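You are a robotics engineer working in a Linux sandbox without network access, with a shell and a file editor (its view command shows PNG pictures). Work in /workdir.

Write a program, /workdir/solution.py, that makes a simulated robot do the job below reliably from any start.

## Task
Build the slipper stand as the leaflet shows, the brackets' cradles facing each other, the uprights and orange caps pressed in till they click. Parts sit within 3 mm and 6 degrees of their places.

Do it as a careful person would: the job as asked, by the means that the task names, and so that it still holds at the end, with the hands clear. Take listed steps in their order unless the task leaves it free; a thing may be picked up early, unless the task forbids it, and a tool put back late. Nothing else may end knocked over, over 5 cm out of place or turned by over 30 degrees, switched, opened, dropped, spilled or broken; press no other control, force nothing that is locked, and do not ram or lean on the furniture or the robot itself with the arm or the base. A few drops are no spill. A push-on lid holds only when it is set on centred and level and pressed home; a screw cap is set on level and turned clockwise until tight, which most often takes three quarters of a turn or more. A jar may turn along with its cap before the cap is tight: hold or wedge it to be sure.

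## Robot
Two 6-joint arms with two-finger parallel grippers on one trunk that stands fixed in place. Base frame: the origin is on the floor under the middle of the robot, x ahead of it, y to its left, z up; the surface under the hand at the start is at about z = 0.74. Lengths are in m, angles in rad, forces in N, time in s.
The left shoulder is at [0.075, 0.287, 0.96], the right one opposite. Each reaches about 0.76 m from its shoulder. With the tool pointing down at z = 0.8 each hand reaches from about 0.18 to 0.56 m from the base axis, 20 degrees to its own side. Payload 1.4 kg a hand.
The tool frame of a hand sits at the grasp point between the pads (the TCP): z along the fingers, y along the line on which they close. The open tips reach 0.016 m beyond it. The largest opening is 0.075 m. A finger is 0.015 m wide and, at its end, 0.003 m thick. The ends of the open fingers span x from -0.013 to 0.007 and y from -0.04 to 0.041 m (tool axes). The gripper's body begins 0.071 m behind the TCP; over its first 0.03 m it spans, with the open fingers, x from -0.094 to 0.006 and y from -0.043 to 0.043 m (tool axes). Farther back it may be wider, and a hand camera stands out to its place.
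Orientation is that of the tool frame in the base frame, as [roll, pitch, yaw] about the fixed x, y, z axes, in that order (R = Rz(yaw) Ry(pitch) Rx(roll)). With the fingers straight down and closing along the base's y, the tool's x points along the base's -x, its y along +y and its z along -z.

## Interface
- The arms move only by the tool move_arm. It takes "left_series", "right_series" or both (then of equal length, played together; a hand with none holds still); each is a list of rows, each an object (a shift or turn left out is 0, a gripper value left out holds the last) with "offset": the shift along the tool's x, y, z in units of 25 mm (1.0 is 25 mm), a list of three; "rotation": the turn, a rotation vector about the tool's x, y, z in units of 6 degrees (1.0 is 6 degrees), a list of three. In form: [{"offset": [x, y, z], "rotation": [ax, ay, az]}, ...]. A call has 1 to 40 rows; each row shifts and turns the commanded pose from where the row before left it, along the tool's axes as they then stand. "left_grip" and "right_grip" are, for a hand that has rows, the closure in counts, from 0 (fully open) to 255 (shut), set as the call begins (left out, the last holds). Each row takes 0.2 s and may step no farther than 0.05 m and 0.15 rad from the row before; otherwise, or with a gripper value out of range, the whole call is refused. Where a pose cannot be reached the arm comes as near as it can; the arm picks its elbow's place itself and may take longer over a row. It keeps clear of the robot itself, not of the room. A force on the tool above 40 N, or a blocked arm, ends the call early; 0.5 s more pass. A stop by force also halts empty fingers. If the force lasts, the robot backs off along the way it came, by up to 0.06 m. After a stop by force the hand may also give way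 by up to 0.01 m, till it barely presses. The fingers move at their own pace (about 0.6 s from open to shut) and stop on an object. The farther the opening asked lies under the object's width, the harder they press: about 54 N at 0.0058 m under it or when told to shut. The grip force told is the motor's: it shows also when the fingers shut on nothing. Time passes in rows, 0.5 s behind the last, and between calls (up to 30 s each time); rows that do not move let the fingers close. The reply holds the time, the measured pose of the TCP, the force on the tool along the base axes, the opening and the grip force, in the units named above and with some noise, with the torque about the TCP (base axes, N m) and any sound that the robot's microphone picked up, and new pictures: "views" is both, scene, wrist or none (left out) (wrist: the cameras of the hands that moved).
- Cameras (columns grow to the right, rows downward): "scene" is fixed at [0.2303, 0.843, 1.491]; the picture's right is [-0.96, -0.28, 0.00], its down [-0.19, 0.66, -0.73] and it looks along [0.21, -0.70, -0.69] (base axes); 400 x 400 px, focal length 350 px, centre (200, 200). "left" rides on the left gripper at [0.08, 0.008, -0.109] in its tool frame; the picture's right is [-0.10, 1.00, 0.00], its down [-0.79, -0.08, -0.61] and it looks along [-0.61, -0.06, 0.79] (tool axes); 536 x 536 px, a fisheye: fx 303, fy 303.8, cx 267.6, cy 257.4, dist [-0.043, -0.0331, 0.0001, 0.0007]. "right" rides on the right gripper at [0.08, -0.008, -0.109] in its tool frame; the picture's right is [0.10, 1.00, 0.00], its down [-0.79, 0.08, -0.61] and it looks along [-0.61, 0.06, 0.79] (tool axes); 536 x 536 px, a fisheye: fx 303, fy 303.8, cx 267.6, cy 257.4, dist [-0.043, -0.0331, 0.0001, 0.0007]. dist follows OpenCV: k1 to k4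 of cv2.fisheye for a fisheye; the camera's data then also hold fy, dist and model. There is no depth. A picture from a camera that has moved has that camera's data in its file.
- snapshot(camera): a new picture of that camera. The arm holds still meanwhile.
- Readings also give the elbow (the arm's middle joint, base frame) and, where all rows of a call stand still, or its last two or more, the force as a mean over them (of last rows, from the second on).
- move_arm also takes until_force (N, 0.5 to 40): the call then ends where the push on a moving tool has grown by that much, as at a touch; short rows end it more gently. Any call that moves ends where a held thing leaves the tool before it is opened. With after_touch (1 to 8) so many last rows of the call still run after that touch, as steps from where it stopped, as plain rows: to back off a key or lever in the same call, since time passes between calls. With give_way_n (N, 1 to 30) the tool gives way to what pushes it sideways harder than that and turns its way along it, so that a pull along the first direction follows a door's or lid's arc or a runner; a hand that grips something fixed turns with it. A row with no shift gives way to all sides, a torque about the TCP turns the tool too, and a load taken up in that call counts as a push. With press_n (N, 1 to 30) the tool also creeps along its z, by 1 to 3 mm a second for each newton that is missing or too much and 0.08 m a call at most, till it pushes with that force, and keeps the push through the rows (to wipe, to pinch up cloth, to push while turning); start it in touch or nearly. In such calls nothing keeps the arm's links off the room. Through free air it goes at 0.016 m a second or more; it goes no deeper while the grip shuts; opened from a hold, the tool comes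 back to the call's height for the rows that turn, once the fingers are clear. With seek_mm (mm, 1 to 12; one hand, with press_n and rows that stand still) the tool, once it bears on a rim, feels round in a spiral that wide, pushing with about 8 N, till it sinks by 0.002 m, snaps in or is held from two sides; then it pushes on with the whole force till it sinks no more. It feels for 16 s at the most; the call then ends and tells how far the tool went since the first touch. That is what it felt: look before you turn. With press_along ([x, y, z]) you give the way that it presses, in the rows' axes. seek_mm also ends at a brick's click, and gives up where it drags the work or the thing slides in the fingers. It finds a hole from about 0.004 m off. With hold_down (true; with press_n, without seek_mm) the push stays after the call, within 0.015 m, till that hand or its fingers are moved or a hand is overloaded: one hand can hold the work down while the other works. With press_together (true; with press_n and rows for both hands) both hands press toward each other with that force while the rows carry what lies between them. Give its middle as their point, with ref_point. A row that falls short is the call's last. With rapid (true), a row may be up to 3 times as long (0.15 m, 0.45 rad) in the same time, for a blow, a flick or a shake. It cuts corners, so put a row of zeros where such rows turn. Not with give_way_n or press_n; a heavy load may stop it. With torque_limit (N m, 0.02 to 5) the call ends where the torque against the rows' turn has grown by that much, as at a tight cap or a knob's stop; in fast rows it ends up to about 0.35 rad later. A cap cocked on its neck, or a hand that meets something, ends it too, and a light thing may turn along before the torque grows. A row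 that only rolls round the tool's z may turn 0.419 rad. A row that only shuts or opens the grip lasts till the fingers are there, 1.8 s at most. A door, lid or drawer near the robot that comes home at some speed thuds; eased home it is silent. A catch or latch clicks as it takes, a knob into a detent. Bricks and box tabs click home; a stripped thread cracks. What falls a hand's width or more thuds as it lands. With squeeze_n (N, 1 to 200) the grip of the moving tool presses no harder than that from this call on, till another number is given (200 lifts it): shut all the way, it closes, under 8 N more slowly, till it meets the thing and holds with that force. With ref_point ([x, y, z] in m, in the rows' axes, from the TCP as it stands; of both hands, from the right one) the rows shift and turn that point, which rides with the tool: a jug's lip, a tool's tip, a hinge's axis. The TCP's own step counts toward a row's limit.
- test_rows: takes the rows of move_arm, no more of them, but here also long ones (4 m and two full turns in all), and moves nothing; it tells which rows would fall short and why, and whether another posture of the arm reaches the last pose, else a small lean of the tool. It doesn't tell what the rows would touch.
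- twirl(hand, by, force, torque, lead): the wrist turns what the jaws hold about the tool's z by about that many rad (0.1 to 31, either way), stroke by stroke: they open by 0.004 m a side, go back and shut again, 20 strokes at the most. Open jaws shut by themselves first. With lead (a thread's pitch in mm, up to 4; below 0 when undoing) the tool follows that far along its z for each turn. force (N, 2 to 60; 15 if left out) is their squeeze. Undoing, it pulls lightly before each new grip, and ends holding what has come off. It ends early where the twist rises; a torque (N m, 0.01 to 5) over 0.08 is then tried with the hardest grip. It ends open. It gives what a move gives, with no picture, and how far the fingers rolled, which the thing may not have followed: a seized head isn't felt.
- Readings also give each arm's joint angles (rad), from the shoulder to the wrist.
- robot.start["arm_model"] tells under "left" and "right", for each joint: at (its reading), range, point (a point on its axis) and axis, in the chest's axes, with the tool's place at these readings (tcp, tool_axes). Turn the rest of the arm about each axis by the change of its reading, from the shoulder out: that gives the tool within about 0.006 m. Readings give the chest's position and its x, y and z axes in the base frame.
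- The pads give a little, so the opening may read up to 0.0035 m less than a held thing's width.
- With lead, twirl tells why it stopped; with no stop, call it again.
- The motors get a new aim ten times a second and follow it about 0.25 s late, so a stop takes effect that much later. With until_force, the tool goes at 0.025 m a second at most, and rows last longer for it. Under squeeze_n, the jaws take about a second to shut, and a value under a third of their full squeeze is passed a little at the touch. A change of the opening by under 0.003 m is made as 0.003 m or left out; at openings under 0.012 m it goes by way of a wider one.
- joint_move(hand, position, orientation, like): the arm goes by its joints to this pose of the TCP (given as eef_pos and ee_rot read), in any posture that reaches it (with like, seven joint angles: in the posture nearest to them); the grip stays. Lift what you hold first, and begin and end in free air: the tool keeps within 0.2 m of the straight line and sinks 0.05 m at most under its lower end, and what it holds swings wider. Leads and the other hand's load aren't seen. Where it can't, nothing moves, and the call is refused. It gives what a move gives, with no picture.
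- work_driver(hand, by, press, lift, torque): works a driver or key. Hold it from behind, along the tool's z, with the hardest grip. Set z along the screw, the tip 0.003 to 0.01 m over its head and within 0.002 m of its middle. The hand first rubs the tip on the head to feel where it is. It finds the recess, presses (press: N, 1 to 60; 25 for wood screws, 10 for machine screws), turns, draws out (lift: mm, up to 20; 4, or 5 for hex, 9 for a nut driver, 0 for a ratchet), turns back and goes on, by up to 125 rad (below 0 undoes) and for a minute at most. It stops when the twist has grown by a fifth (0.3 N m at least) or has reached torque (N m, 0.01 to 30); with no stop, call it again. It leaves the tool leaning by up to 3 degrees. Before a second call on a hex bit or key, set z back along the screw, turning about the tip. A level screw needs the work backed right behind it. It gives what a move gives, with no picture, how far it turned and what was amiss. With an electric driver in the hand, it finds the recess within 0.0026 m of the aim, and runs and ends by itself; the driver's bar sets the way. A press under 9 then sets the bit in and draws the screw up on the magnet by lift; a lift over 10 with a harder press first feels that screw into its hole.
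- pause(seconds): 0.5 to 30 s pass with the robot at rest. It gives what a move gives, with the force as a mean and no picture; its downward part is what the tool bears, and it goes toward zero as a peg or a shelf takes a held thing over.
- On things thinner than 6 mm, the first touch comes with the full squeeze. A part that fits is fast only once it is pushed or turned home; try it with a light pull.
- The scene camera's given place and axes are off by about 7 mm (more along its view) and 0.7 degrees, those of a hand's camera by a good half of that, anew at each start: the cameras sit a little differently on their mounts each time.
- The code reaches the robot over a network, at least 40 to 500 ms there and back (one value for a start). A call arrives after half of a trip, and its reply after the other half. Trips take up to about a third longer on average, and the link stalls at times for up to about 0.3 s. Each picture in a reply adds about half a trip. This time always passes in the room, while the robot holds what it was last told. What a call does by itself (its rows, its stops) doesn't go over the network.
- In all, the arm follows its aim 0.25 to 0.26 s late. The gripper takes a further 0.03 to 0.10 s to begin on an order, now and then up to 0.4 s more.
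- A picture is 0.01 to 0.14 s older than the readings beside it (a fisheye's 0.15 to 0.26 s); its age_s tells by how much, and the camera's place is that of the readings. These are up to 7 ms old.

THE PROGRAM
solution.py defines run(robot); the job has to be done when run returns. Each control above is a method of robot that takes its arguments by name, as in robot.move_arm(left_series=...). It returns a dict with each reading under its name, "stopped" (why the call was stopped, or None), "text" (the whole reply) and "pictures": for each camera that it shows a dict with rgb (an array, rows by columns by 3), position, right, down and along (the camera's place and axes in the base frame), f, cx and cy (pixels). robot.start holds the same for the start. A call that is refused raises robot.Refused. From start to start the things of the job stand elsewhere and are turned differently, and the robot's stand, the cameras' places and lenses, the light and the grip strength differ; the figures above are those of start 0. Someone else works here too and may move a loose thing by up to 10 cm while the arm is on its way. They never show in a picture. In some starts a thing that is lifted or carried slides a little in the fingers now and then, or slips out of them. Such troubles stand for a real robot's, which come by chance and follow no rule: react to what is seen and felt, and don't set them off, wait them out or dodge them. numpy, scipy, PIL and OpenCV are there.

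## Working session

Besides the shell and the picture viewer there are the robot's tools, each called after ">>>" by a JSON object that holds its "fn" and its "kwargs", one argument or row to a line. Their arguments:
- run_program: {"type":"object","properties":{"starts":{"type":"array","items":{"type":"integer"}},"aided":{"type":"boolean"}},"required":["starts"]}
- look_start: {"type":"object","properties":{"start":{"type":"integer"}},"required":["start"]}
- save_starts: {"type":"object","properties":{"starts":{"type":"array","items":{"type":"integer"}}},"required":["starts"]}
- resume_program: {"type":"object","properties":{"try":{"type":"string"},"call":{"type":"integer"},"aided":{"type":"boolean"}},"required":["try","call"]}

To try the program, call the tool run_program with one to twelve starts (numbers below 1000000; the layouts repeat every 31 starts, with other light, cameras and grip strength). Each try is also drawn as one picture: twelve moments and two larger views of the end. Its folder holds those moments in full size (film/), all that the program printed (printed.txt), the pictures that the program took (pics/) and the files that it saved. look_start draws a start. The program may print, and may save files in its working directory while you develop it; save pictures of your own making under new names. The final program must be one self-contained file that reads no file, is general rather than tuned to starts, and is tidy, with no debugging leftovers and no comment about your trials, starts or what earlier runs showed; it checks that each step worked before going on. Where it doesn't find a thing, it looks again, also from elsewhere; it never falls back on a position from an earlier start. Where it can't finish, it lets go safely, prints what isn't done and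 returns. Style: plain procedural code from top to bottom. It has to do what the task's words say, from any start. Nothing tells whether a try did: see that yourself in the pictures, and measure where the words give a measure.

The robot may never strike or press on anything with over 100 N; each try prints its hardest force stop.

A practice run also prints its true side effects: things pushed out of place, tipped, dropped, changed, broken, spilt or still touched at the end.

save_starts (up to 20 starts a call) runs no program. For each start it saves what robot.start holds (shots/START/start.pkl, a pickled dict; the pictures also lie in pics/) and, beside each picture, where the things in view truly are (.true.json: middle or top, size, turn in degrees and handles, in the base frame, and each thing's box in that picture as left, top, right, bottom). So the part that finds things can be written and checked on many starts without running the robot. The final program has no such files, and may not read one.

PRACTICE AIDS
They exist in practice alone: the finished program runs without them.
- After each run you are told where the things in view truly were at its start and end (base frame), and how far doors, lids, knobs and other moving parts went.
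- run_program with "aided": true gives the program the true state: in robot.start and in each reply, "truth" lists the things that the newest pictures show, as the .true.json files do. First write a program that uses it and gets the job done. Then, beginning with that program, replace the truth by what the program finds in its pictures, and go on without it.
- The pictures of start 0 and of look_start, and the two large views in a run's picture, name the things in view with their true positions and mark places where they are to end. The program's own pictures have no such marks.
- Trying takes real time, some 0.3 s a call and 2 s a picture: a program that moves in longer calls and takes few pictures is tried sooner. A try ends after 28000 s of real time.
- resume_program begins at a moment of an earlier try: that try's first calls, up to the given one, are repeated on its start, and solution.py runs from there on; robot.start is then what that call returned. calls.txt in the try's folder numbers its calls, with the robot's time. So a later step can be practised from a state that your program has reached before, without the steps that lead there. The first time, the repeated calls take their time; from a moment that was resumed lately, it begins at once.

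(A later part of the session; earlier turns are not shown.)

View /workdir/v/a.png

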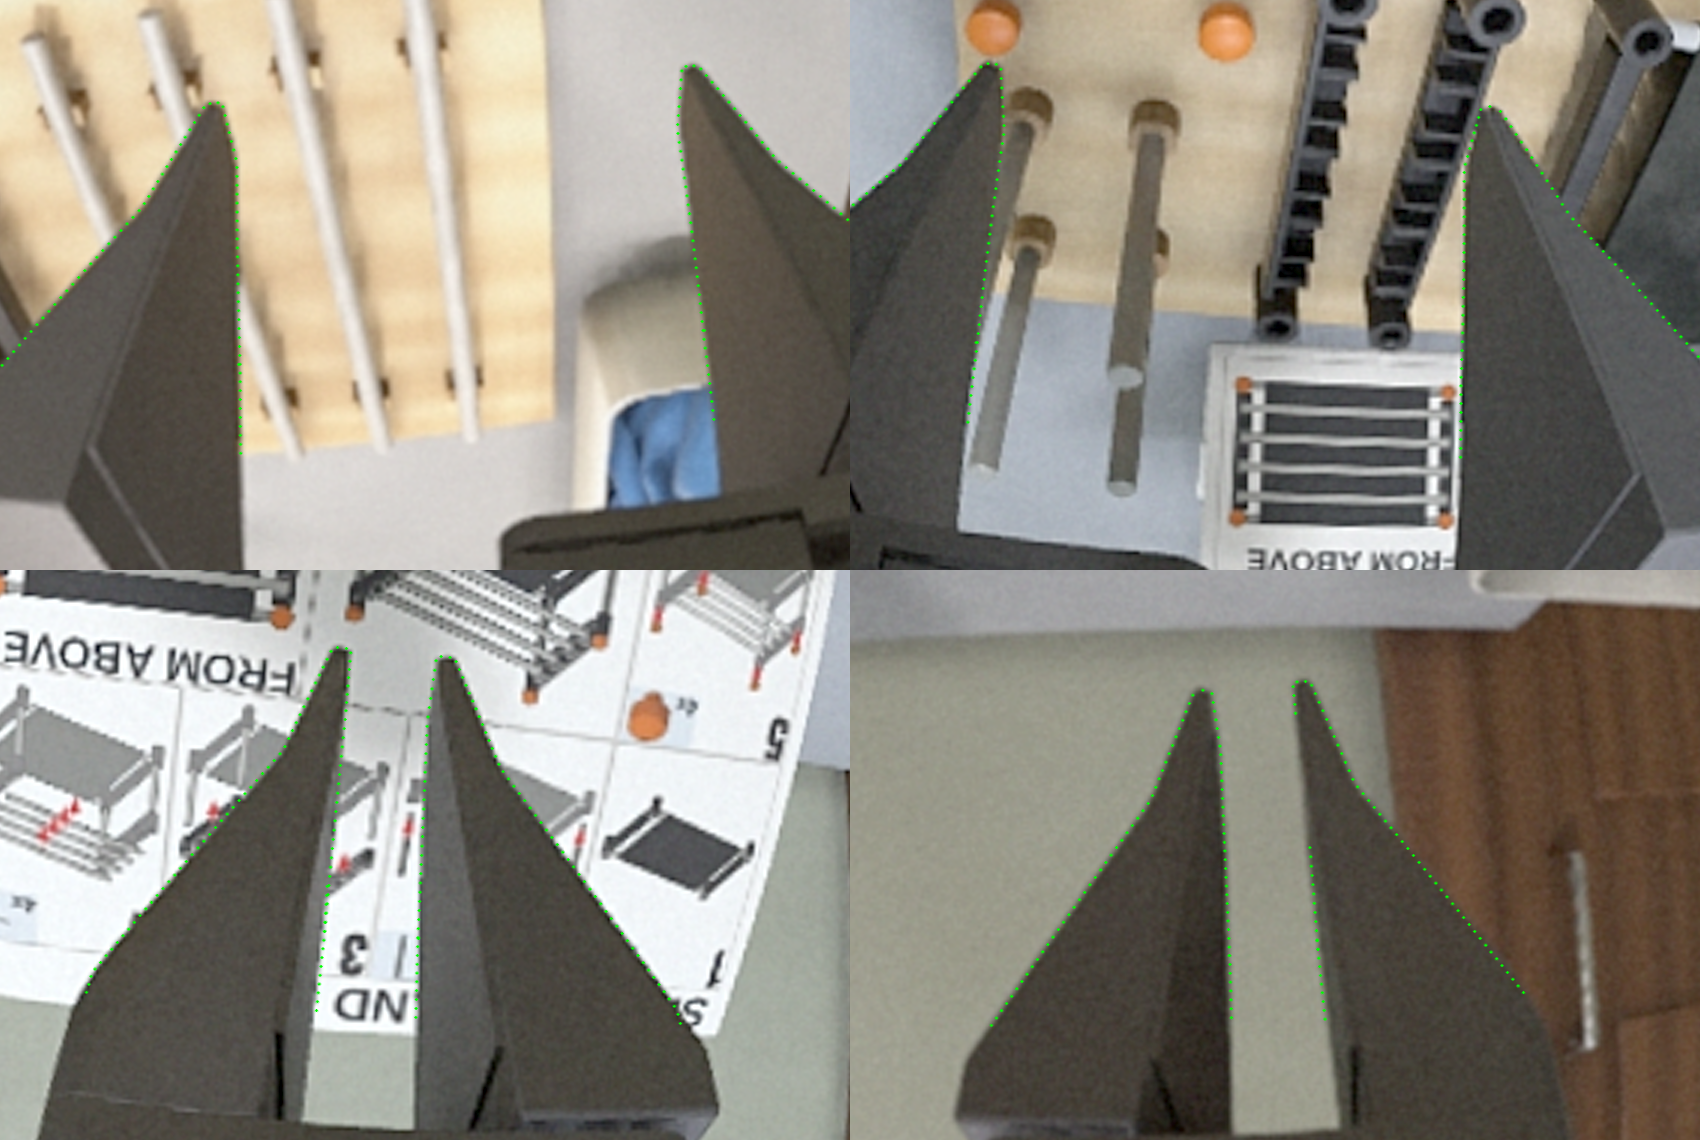

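```bash
cd /workdir; ls -la . dev runs; cat dev/kin.py dev/explore_lib.py
```

```text
.:
total 64
drwxr-xr-x  8 agent agent  4096 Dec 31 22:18 .
drwxr-xr-x 22 root  root   4096 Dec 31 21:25 ..
drwxr-xr-x  2 agent agent  4096 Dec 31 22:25 dev
-rw-r--r--  1 agent agent 20407 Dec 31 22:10 layouts.txt
drwxr-xr-x  2 agent agent  4096 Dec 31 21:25 pics
drwxr-xr-x  6 agent agent  4096 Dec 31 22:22 runs
drwxr-xr-x 33 agent agent  4096 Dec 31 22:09 shots
-rw-r--r--  1 agent agent  5839 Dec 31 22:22 solution.py
drwxr-xr-x  3 agent agent  4096 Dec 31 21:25 start0
drwxr-xr-x  2 agent agent  4096 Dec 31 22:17 v

dev:
total 238628
drwxr-xr-x 2 agent agent      4096 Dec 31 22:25 .
drwxr-xr-x 8 agent agent      4096 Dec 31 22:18 ..
-rw-r--r-- 1 agent agent      4062 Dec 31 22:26 ba.py
-rw-r--r-- 1 agent agent 123511194 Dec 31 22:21 ba11.pkl
-rw-r--r-- 1 agent agent       800 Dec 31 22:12 e1.py
-rw-r--r-- 1 agent agent       926 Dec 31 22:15 e2.py
-rw-r--r-- 1 agent agent      2532 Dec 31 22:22 e3.py
-rw-r--r-- 1 agent agent      1777 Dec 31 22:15 explore_lib.py
-rw-r--r-- 1 agent agent      4182 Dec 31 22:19 fit.py
-rw-r--r-- 1 agent agent      1530 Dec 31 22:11 kin.py
-rw-r--r-- 1 agent agent 120739302 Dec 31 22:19 loc11.pkl
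-rw-r--r-- 1 agent agent      3819 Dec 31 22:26 model.py
-rw-r--r-- 1 agent agent       779 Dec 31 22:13 mont.py
-rw-r--r-- 1 agent agent       993 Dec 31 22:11 t1.py
-rw-r--r-- 1 agent agent      1836 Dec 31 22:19 t2.py
-rw-r--r-- 1 agent agent      1079 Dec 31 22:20 t3.py
-rw-r--r-- 1 agent agent      1766 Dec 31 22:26 t4.py
-rw-r--r-- 1 agent agent      2036 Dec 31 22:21 t5.py
-rw-r--r-- 1 agent agent      1309 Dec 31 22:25 t5b.py
-rw-r--r-- 1 agent agent       633 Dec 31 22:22 t6.py
-rw-r--r-- 1 agent agent       594 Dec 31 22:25 t7.py
-rw-r--r-- 1 agent agent      6073 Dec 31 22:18 vis.py
-rw-r--r-- 1 agent agent       530 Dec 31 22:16 zoom.py

runs:
total 24
drwxr-xr-x 6 agent agent 4096 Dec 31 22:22 .
drwxr-xr-x 8 agent agent 4096 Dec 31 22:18 ..
drwxr-xr-x 3 agent agent 4096 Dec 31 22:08 002_start1
drwxr-xr-x 4 agent agent 4096 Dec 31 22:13 004_start1
drwxr-xr-x 4 agent agent 4096 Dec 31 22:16 005_start11
drwxr-xr-x 4 agent agent 4096 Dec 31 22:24 006_start24
import numpy as np
from scipy.spatial.transform import Rotation as Rot
JI=[0,1,3,4,5,6]
def rotv(v):
    v=np.asarray(v,float); a=np.linalg.norm(v)
    if a<1e-12: return np.eye(3)
    x,y,z=v/a; K=np.array([[0,-z,y],[z,0,-x],[-y,x,0]])
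    return np.eye(3)+np.sin(a)*K+(1-np.cos(a))*K@K
def logr(R): return Rot.from_matrix(R).as_rotvec()
def make_arm(start,h):
    m=start['arm_model'][h]
    c=np.array(start['chest position']); A=np.array(start['chest axes']).T
    ax=np.array(m['axis'])[JI]@A.T; ax/=np.linalg.norm(ax,axis=1)[:,None]
    R=Rot.from_matrix(A@np.array(m['tool_axes']).T).as_matrix()
    return dict(at=np.array(m['at'])[JI],rng=np.array(m['range'])[JI],pt=np.array(m['point'])[JI]@A.T+c,ax=ax,p=A@np.array(m['tcp'])+c,R=R)
def fk(a,q):
    R=np.eye(3); t=np.zeros(3); P=[];X=[]
    for i in range(6):
        P.append(R@a['pt'][i]+t); X.append(R@a['ax'][i])
        Q=rotv(a['ax'][i]*(q[i]-a['at'][i]))
        t=t+R@(a['pt'][i]-Q@a['pt'][i]); R=R@Q
    return R@a['p']+t,R@a['R'],np.array(P),np.array(X)
def ik(a,p,R,q0,n=60):
    q=np.array(q0,float)
    for it in range(n):
        pp,RR,P,X=fk(a,q)
        e=np.r_[p-pp,0.2*logr(R@RR.T)]
        if np.linalg.norm(e)<1e-5: break
        J=np.vstack([np.cross(X,pp-P).T,0.2*X.T])
        dq=np.linalg.solve(J.T@J+1e-4*np.eye(6),J.T@e)
        dq*=min(1,0.4/np.abs(dq).max())
        q=np.clip(q+dq,a['rng'][:,0],a['rng'][:,1])
    return q,np.linalg.norm(e)
def tool_R(yaw,pitch=0):
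    D=np.diag([-1.,1,-1])
    return rotv([0,0,yaw])@rotv([0,-pitch,0])@D
import pickle
LOG=[]
CMD={}
ARM={}
QC={}
def pose(r,h):
    return np.array(r[h+'_eef_pos']),Rot.from_euler('xyz',r[h+'_ee_rot']).as_matrix()
def init(robot):
    s=robot.start
    LOG.append(('start',s,None))
    for h in ('left','right'):
        CMD[h]=pose(s,h); ARM[h]=make_arm(s,h); QC[h]=np.array(s[h+'_joint angles'])[JI]
def step_row(p0,R0,p1,R1):
    return {'offset':(R0.T@(p1-p0)/0.025).tolist(),'rotation':(logr(R0.T@R1)/np.radians(6)).tolist()}
def go(robot,h,p,R,grip=None,still=2,step=0.03,quiet=False,**kw):
    p=np.array(p,float)
    p0,R0=CMD[h]
    w=logr(R0.T@R)
    n=int(max(1,np.ceil(np.linalg.norm(p-p0)/step),np.ceil(np.linalg.norm(w)/0.1)))
    rows=[];q=QC[h];pa,Ra=p0,R0
    for i in range(1,n+1):
        pb=p0+(p-p0)*i/n; Rb=R0@rotv(w*i/n)
        q,e=ik(ARM[h],pb,Rb,q)
        if e>1e-4 or q[2]<0.4:
            print('UNREACHABLE',h,p,i,n,q.round(2)); return None
        rows.append(step_row(pa,Ra,pb,Rb)); pa,Ra=pb,Rb
    rows+=[{'offset':[0,0,0]}]*still
    a={h+'_series':rows}
    if grip is not None: a[h+'_grip']=grip
    r=robot.move_arm(**a,**kw)
    dq=q-QC[h]
    CMD[h]=(p,R); QC[h]=q
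    pm,Rm=pose(r,h)
    qm=np.array(r[h+'_joint angles'])[JI]
    if not quiet: print(h[0],r['time_s'],p.round(3),'e',((pm-p)*1000).round(1),'dq',((qm-q)*1000).round(0),np.sign(dq).astype(int),'F',r[h+'_ft_force'],'w',r[h+'_grip_width'],r['stopped'] or '', 'SHORT' if 'out of reach' in r['text'] else '')
    LOG.append((h,r,(p,R,q)))
    return r
def snap(robot,c):
    r=robot.snapshot(camera=c); LOG.append(('snap_'+c,r,None)); return r
def TR(yaw,pitch=0,roll=0): return tool_R(np.radians(yaw),np.radians(pitch))@rotv([np.radians(roll),0,0])
def save(): pickle.dump(LOG,open('log.pkl','wb'))
np.set_printoptions(suppress=True,linewidth=200)
```

```bash
cd /workdir; cat dev/vis.py dev/model.py dev/fit.py
```

```text
import numpy as np, cv2
from scipy.spatial import ConvexHull
from kin import *
NONE,DARK,WOOD,TABLE,METAL,ORANGE,PEG,HAND,CLOTH=range(9)
def T4(R=None,p=(0,0,0)):
    T=np.eye(4); T[:3,3]=p
    if R is not None: T[:3,:3]=R
    return T
def inv(T): return T4(T[:3,:3].T,-T[:3,:3].T@T[:3,3])
def app(T,P): return np.asarray(P)@T[:3,:3].T+T[:3,3]
def solid(V,mat,edges=True):
    V=np.asarray(V,float); H=ConvexHull(V)
    eq,idx=np.unique(np.round(H.equations,6)+0.0,axis=0,return_inverse=True); idx=idx.ravel()
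    E=[]
    for s,(tri,nb) in enumerate(zip(H.simplices,H.neighbors)):
        for k in range(3):
            if idx[s]<idx[nb[k]]: E.append((tri[(k+1)%3],tri[(k+2)%3],idx[s],idx[nb[k]]))
    c=(V.min(0)+V.max(0))/2
    return dict(V=V,N=eq[:,:3],d=eq[:,3],E=np.array(E),c=c,r=np.linalg.norm(V-c,axis=1).max(),mat=mat,edges=edges)
def box(x0,x1,y0,y1,z0,z1,mat,edges=True):
    return solid([(x,y,z) for x in (x0,x1) for y in (y0,y1) for z in (z0,z1)],mat,edges)
def lathe(profile,mat,at=(0,0,0),axis=2,n=20,edges=True):
    a=np.arange(n)*2*np.pi/n; k=1+(np.pi/n)**2/6
    V=np.vstack([np.c_[k*r*np.cos(a),k*r*np.sin(a),np.full(n,z)] for r,z in profile])
    return solid(np.roll(V,axis+1,axis=1)+at,mat,edges)
def cyl(r,z0,z1,mat,at=(0,0,0),axis=2,**k): return lathe([(r,z0),(r,z1)],mat,at,axis,**k)

def project(L,P):
    r=np.hypot(P[...,0],P[...,1])+1e-12
    t=np.arctan2(r,P[...,2]); t2=np.minimum(t,1.25)**2; k=L['dist']
    s=t*(1+t2*(k[0]+t2*(k[1]+t2*(k[2]+t2*k[3]))))/r
    return np.stack([L['cx']+L['f']*s*P[...,0],L['cy']+L['fy']*s*P[...,1]],-1)
def unproject(L,uv):
    x=(uv[...,0]-L['cx'])/L['f']; y=(uv[...,1]-L['cy'])/L['fy']
    td=np.hypot(x,y)+1e-12; t=td.copy(); k=L['dist']
    for _ in range(8):
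        t2=np.minimum(t,1.25)**2; t=td/(1+t2*(k[0]+t2*(k[1]+t2*(k[2]+t2*k[3]))))
    return np.stack([np.sin(t)*x/td,np.sin(t)*y/td,np.cos(t)],-1)
def cam_pose(pic):
    return T4(Rot.from_matrix(np.c_[pic['right'],pic['down'],pic['along']]).as_matrix(),pic['position'])
def in_view(uv,m=3):
    return (uv[...,0]>m)&(uv[...,0]<535-m)&(uv[...,1]>m)&(uv[...,1]<535-m)&(np.hypot(uv[...,0]-267.6,uv[...,1]-257.4)<290-m)
def cast(parts,D):
    """parts: list of (solids, pose in the camera frame). D: unit rays. Depth, material, part index of first hit."""
    depth=np.full(len(D),9.0); mat=np.zeros(len(D),int); who=np.full(len(D),-1)
    for k,(solids,T) in enumerate(parts):
        o=-T[:3,:3].T@T[:3,3]; Dl=D@T[:3,:3]
        for s in solids:
            v=s['c']-o; far=v@v-s['r']**2
            i=np.flatnonzero(Dl@v>np.sqrt(far)) if far>0 else np.arange(len(D))
            if not len(i): continue
            h=s['N']@o+s['d']; front=h>0
            if not front.any(): continue
            den=-(Dl[i]@s['N'].T)
            t0=(h[front]/np.maximum(den[:,front],1e-9)).max(1)
            t1=(h[~front]/np.minimum(den[:,~front],-1e-9)).min(1) if (~front).any() else 9.0
            ok=(t0<t1)&(t0<depth[i]); j=i[ok]
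            depth[j]=t0[ok]; mat[j]=s['mat']; who[j]=k
    return depth,mat,who
def outline(solids,T,spacing=4.0):
    """Points on the outlines of solids seen from the camera: place, tangent and an inward point, in the part's frame."""
    o=-T[:3,:3].T@T[:3,3]; out=[]
    for k,s in enumerate(solids):
        if not s['edges']: continue
        front=s['N']@o+s['d']>0; E=s['E']; E=E[front[E[:,2]]!=front[E[:,3]]]
        if not len(E): continue
        A=s['V'][E[:,0]]; B=s['V'][E[:,1]]; ln=np.linalg.norm(B-A,axis=1)
        a=A-o; b=B-o
        ang=np.arctan2(np.linalg.norm(np.cross(a,b),axis=1),(a*b).sum(1))*303/spacing
        n=np.diff(np.r_[0,np.floor(np.cumsum(ang)+0.5)]).astype(int)
        e=np.repeat(np.arange(len(E)),n); f=(np.arange(n.sum())-np.repeat(np.cumsum(n)-n,n)+0.5)/n[e]
        la=np.linalg.norm(a,axis=1)[e]; lb=np.linalg.norm(b,axis=1)[e]
        f=f*la/(f*la+(1-f)*lb)
        P=A[e]+f[:,None]*(B-A)[e]; tg=((B-A)/ln[:,None])[e]
        nr=np.cross(tg,P-o); nr/=np.linalg.norm(nr,axis=1)[:,None]
        nr*=np.sign(((P-s['c'])*nr).sum(1))[:,None]
        out.append(np.c_[P,tg,nr,np.full(len(P),s['mat']),np.full(len(P),k)])
    return np.vstack(out) if out else np.zeros((0,11))
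def edge_points(L,parts,use,spacing=4.0):
    """Visible outline points of the parts numbered in use."""
    O=[outline(*parts[k],spacing) for k in use]
    k=np.concatenate([np.full(len(o),j) for o,j in zip(O,use)]).astype(int)
    Pc=np.vstack([app(parts[j][1],o[:,:3]) for o,j in zip(O,use)])
    Tg=np.vstack([o[:,3:6]@parts[j][1][:3,:3].T for o,j in zip(O,use)])
    Nr=np.vstack([o[:,6:9]@parts[j][1][:3,:3].T for o,j in zip(O,use)])
    O=np.vstack(O); uv=project(L,Pc); ok=in_view(uv,5)&(Pc[:,2]>0.01)
    O,k,Pc,Tg,Nr,uv=[a[ok] for a in (O,k,Pc,Tg,Nr,uv)]
    t=project(L,Pc+1e-4*Tg)-uv; n=np.c_[t[:,1],-t[:,0]]/(np.linalg.norm(t,axis=1)[:,None]+1e-12)
    n*=np.sign(((project(L,Pc+1e-4*Nr)-uv)*n).sum(1))[:,None]
    D=unproject(L,np.vstack([uv+0.5*n,uv+3*n,uv-0.5*n,uv-2*n]))
    d,m,w=[a.reshape(4,-1) for a in cast(parts,D)]
    rng=np.linalg.norm(Pc,axis=1)
    ok=(d[0]>rng-0.003)&(d[2]>rng-0.012)&(w[2]==k)&(m[0]==m[1])&(m[2]==m[3])&(m[2]==O[:,9])&(m[0]!=m[2])
    return dict(P=O[ok,:3],part=k[ok],solid=O[ok,10].astype(int),uv=uv[ok],n=n[ok],inner=m[2][ok],outer=m[0][ok])
def sample(img,uv):
    sh=uv.shape[:-1]; u=uv.reshape(-1,2).astype(np.float32); n=len(u)
    u=np.vstack([u,np.zeros((-n%512,2),np.float32)]).reshape(-1,512,2)
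    if not n: return np.zeros(sh+img.shape[2:],np.float32)
    o=cv2.remap(img,u,None,cv2.INTER_LINEAR,borderMode=cv2.BORDER_REPLICATE)
    return o.reshape((-1,)+img.shape[2:])[:n].reshape(sh+img.shape[2:])
def draw(rgb,E,k=2,found=None,g=0.7):
    im=cv2.resize(rgb[:,:,::-1],None,fx=k,fy=k,interpolation=cv2.INTER_CUBIC)
    im=((im/255.)**g*255).astype(np.uint8)
    for u in E['uv']:
        cv2.circle(im,tuple((((u+0.5)*k-0.5)*16).astype(int)),int(16*0.9),(0,255,0),-1,cv2.LINE_AA,4)
    if found is not None:
        for u in found: cv2.circle(im,tuple((((u+0.5)*k-0.5)*16).astype(int)),int(16*0.7),(255,0,255),-1,cv2.LINE_AA,4)
    return im
from vis import *
G=dict(sx=0.0945,sy=0.15,sr=0.012,sh=0.046,rail_w=0.006,rail_z0=0.016,rail_z1=0.040,cl_x=0.101,cl_y=0.125,cl_z=0.025,bar_z=0.024,bar_r=0.0065,
  peg_r=0.0105,peg_h=0.016,cup_r=0.009,cup_h=0.012,cup_x=-0.125,cup_y=-0.225,
  br_r=0.012,br_h=0.04,br_s=0.0945,wall0=0.008,wall1=0.0115,wall_z1=0.038,wall_z0=0.0,bar_x=-0.0115,base_z=0.012,rib_z=0.036,rib_x=-0.0115,rib_in=0.0085,rib_t=0.003,pitch=0.042,rib_top=0.0095,rib_knee=0.026,
  rod_z=0.016,rod_y=0.221,rod_r=0.006,tube_r=0.0065,tx=0.035,ty=-0.345,
  cap_r=0.012,cap_z0=0.010,cap_z1=0.020,cap_top=0.024,cap_rt=0.006,stem_r=0.0055,
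  f_tip=0.010,f_x1=0.006,f_x0=-0.006,f_t0=0.003,f_kz=-0.012,f_kt=0.008,f_bz=-0.058,f_bt=0.026,f_ez=-0.071,f_et=0.028,f_slope=0.75,f_xb=0.006,f_mz=0.0)
G.update(sx=0.095,sr=0.0117,rail_w=0.0078,rail_z0=0.021,rail_z1=0.0385,cl_r=0.0073,cl_y=0.119,cl_z0=0.037,bar_z=0.0315,bar_r=0.006,peg_r=0.0117,peg_h=0.018,cup_r=0.0088,cup_h=0.012,
  br_s=0.095,wall0=0.005,wall1=0.0088,wall_z1=0.031,bar_x=-0.0125,base_z=0.015,rib_z=0.031,rib_x=-0.013,rib_in=0.0066,rib_top=0.007,rib_t=0.0034,cap_r=0.0118,cap_rt=0.008,cap_top=0.0235,stem_r=0.0047,rod_z=0.0158)
def board_solids(g):
    S=[box(-0.17,0.17,-0.44,0.44,-0.012,0,WOOD),box(-0.2,0.4,-0.48,0.5,-0.03,-0.012,TABLE,False)]
    for x in (0,0.08):
        for y in (0,-0.06): S.append(cyl(g['peg_r'],0,g['peg_h'],PEG,(g['tx']+x,g['ty']+y,0),n=12))
    for k in range(4): S.append(cyl(g['cup_r'],0,g['cup_h'],PEG,(g['cup_x'],g['cup_y']-0.06*k,0),n=12))
    return S
def bottom_solids(g):
    S=[cyl(g['sr'],0,g['sh'],DARK,(a*g['sx'],b*g['sy'],0)) for a in (-1,1) for b in (-1,1)]
    S+=[box(-0.085,0.085,b*g['sy']-g['rail_w'],b*g['sy']+g['rail_w'],g['rail_z0'],g['rail_z1'],DARK) for b in (-1,1)]
    S+=[cyl(g['bar_r'],-0.139,0.139,METAL,(a*g['sx'],0,g['bar_z']),1,n=12) for a in (-1,1)]
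    S+=[cyl(g['cl_r'],-g['cl_y'],g['cl_y'],CLOTH,(a*g['sx'],0,g['bar_z']),1,n=12) for a in (-1,1)]
    S.append(box(-g['sx'],g['sx'],-g['cl_y'],g['cl_y'],g['cl_z0'],g['bar_z']+g['cl_r'],CLOTH))
    return S
def bracket_solids(g):
    """long along x, back wall at +y, cradles open to -y; origin at the underside's middle"""
    S=[cyl(g['br_r'],0,g['br_h'],DARK,(a*g['br_s'],0,0)) for a in (-1,1)]
    S.append(box(-0.086,0.086,g['wall0'],g['wall1'],g['wall_z0'],g['wall_z1'],DARK))
    S.append(box(-0.084,0.084,g['bar_x'],g['wall1'],g['wall_z0'],g['base_z'],DARK))
    for k in (-1.5,-0.5,0.5,1.5):
        for a in (-1,1):
            S.append(solid([(k*g['pitch']+a*(x+t),y,z) for x,z in ((g['rib_in'],g['base_z']),(g['rib_top'],g['rib_z'])) for t in (0,g['rib_t']) for y in (g['rib_x'],g['wall1'])],DARK))
    return S
def tube_solids(g): return [cyl(g['tube_r'],0,0.15,METAL,n=16)]
def rod_solids(g): return [cyl(g['rod_r'],-0.153,0.153,METAL,axis=0,n=16)]
def cap_solids(g): return [lathe([(g['cap_r'],g['cap_z0']),(g['cap_r'],g['cap_z1']),(g['cap_rt'],g['cap_top'])],ORANGE),cyl(g['stem_r'],0,g['cap_z0']+0.001,ORANGE,n=12)]
G.update(f_tip=0.0125,f_x1=0.0065,f_x0=-0.006,f_t0=0.0022,f_kz=-0.015,f_kt=0.0062,f_kx=0.0075,f_kx0=-0.026,f_ki=0.0003,f_bz=-0.054,f_bt=0.020,f_xb=0.0095,f_bx0=-0.054,f_bi=0.002,f_ez=-0.064,f_et=0.020,f_i0=0.0)
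def finger_solids(g,s):
    def ring(z,x1,x0,i,t): return [(x1,s*i,z),(x1,s*t,z),(x0,s*i,z),(x0,s*min(t,0.006),z)]
    a=ring(g['f_tip'],g['f_x1'],g['f_x0'],g['f_i0'],g['f_t0']); b=ring(g['f_kz'],g['f_kx'],g['f_kx0'],g['f_ki'],g['f_kt'])
    c=ring(g['f_bz'],g['f_xb'],g['f_bx0'],g['f_bi'],g['f_bt']); d=ring(g['f_ez'],g['f_xb'],g['f_bx0']-0.008,g['f_bi'],g['f_et'])
    return [solid(a+b,HAND),solid(b+c+d,HAND)]
def palm_solids(g): return [box(-0.094,0.012,-0.062,0.062,-0.1,-0.060,HAND,False),box(-0.094,0.012,-0.06,0.06,-0.3,-0.08,HAND,False)]
def tool_pose(r,h): return T4(Rot.from_euler('xyz',r[h+'_ee_rot']).as_matrix(),r[h+'_eef_pos'])
from model import *
def features(rgb):
    f=rgb.astype(np.float32); s=f.sum(2)
    return f,s/3,(f[...,0]-f[...,2])/(s+40),(f[...,0]-f[...,1])/(s+40)
def twist(x): return T4(rotv(x[3:]),x[:3])
GRID=np.stack(np.meshgrid(np.arange(4,536,7.),np.arange(4,400,7.)),-1).reshape(-1,2)
def coarse(pic,parts,span=8):
    f,lum,warm,red=features(pic['rgb'])
    uv=GRID[in_view(GRID,4)]; D=unproject(pic,uv); d,m,w=cast(parts,D)
    hand=np.zeros((536,536),np.uint8); iu=uv.astype(int); hand[iu[m==HAND,1],iu[m==HAND,0]]=1; hand[400:]=1
    hand=cv2.dilate(hand,np.ones((21,21),np.uint8))
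    yy,xx=np.mgrid[:536,:536]; ok=(hand==0)&in_view(np.stack([xx,yy],-1),4)
    ref=np.percentile(lum[ok],80)
    F=np.dstack([np.clip((0.55-lum/ref)/0.25,0,1),np.clip(warm/0.1,0,1)*np.clip((lum/ref-0.3)/0.25,0,1),np.ones_like(lum)]).astype(np.float32)*ok[...,None]
    d,m,w=cast([p for p in parts if p[0][0]['mat']!=HAND],D)
    keep=m!=NONE; D=D[keep]; m=m[keep]
    t=np.c_[(m==DARK)|(m==CLOTH),(m==WOOD)|(m==PEG)|(m==ORANGE)].astype(np.float32)
    best=np.zeros(3)
    for step,n,blur in ((2.0,span//2,4),(0.7,2,2)):
        B=cv2.GaussianBlur(F,(0,0),blur); a=np.radians(step)*np.arange(-n,n+1)
        C=best+np.stack(np.meshgrid(a,a,a),-1).reshape(-1,3)
        S=sample(B,project(pic,np.einsum('kij,nj->kni',Rot.from_rotvec(C).as_matrix(),D)))
        W=S[...,2:]; sw=W.sum(1)+1e-6; V=S[...,:2]/np.maximum(W,1e-3)
        dv=V-((V*W).sum(1)/sw)[:,None]; dt=t-((t*W).sum(1)/sw)[:,None]
        sc=((dv*dt*W).sum(1)/np.sqrt((dv*dv*W).sum(1)*(dt*dt*W).sum(1)+1e-6)).mean(1)
        best=C[sc.argmax()]
    return best,sc.max()
def find_edges(pic,E,reach):
    """For each outline point the offset (px, outward) of the best fitting edge and its quality."""
    f=pic.setdefault('f32',pic['rgb'].astype(np.float32))
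    s=np.arange(-reach-3,reach+3.01,0.5); t=np.c_[-E['n'][:,1],E['n'][:,0]]
    P=sample(f,E['uv'][:,None,None]+s[None,:,None,None]*E['n'][:,None,None]+np.array([-1.,0,1])[None,None,:,None]*t[:,None,None]).mean(2)
    g=np.linalg.norm(P[:,4:]+P[:,3:-1]-P[:,1:-3]-P[:,:-4],axis=2)[:,3:-3]/3
    a=P[:,:-10]; b=P[:,10:]; s=s[5:-5]
    sa=a.sum(2)+40; sb=b.sum(2)+40
    lum=np.log(sb/sa); warm=(b[...,0]-b[...,2])/sb-(a[...,0]-a[...,2])/sa; red=(b[...,0]-b[...,1])/sb-(a[...,0]-a[...,1])/sa
    i=E['inner'][:,None]; o=E['outer'][:,None]
    dk=lambda m:(m==DARK)|(m==HAND)|(m==CLOTH); wd=lambda m:(m==WOOD)|(m==PEG)
    q=np.select([i==ORANGE,o==ORANGE,dk(i)&dk(o),dk(i),dk(o),wd(i)&wd(o),wd(i),wd(o)],
                [-red/0.08,red/0.08,0*lum,lum/0.6,-lum/0.6,0.6*np.abs(lum)/0.4,-warm/0.06,warm/0.06],np.abs(lum)/0.4)
    q=np.clip(q,0,1)*np.minimum(1,g/(0.03*np.maximum(sa,sb)/3+2))
    peak=(g[:,1:-1]>=g[:,:-2])&(g[:,1:-1]>g[:,2:])
    rel=g[:,1:-1]/((g[:,1:-1]*(q[:,1:-1]>0.3)).max(1,keepdims=True)+1e-6)
    sc=q[:,1:-1]*peak*np.sqrt(np.minimum(rel,1))*np.exp(-0.5*(s[1:-1]/reach)**2)
    k=sc.argmax(1)+1; r=np.arange(len(k))
    den=g[r,k-1]-2*g[r,k]+g[r,k+1]
    off=s[k]+0.25*np.clip((g[r,k-1]-g[r,k+1])/np.minimum(den,-1e-6),-1,1)
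    return off,np.where(sc[r,k-1]>0.25,q[r,k],0)
def point_jac(L,Pc,n):
    """d(pixel along n)/d(point in the camera frame)"""
    u=project(L,Pc)
    return np.stack([((project(L,Pc+1e-5*e)-u)*n).sum(1)/1e-5 for e in np.eye(3)],1)
def refine(pic,parts,use,move,sig=(0.01,0.06),sched=(12,7,4,2.5,2.5),verbose=False):
    """moves the parts numbered in move rigidly (in the camera frame) so that the outlines of those in use fit"""
    X=np.eye(4); x=np.zeros(6); W0=np.repeat(sig,3)**-2.
    for reach in sched:
        cur=[(s,X@T if k in move else T) for k,(s,T) in enumerate(parts)]
        E=edge_points(pic,cur,use); off,q=find_edges(pic,E,reach)
        Pc=np.vstack([app(cur[k][1],E['P'][E['part']==k]) for k in use])
        J=point_jac(pic,Pc,E['n']); J=np.c_[J,np.cross(Pc,J)]
        dx=np.zeros(6)
        for c in (reach,reach/2,reach/3,reach/4,reach/4):
            w=q/(1+((off-J@dx)/c)**2)**2*0.25
            H=J.T@(w[:,None]*J)+np.diag(W0); dx=np.linalg.solve(H,J.T@(w*off)-W0*x)
        x=x+dx; X=twist(dx)@X
    res=off-J@dx
    return X,dict(E=E,off=off,q=q,res=res,H=H,good=((np.abs(res)<1)&(q>0)).mean(),n=len(q))
```

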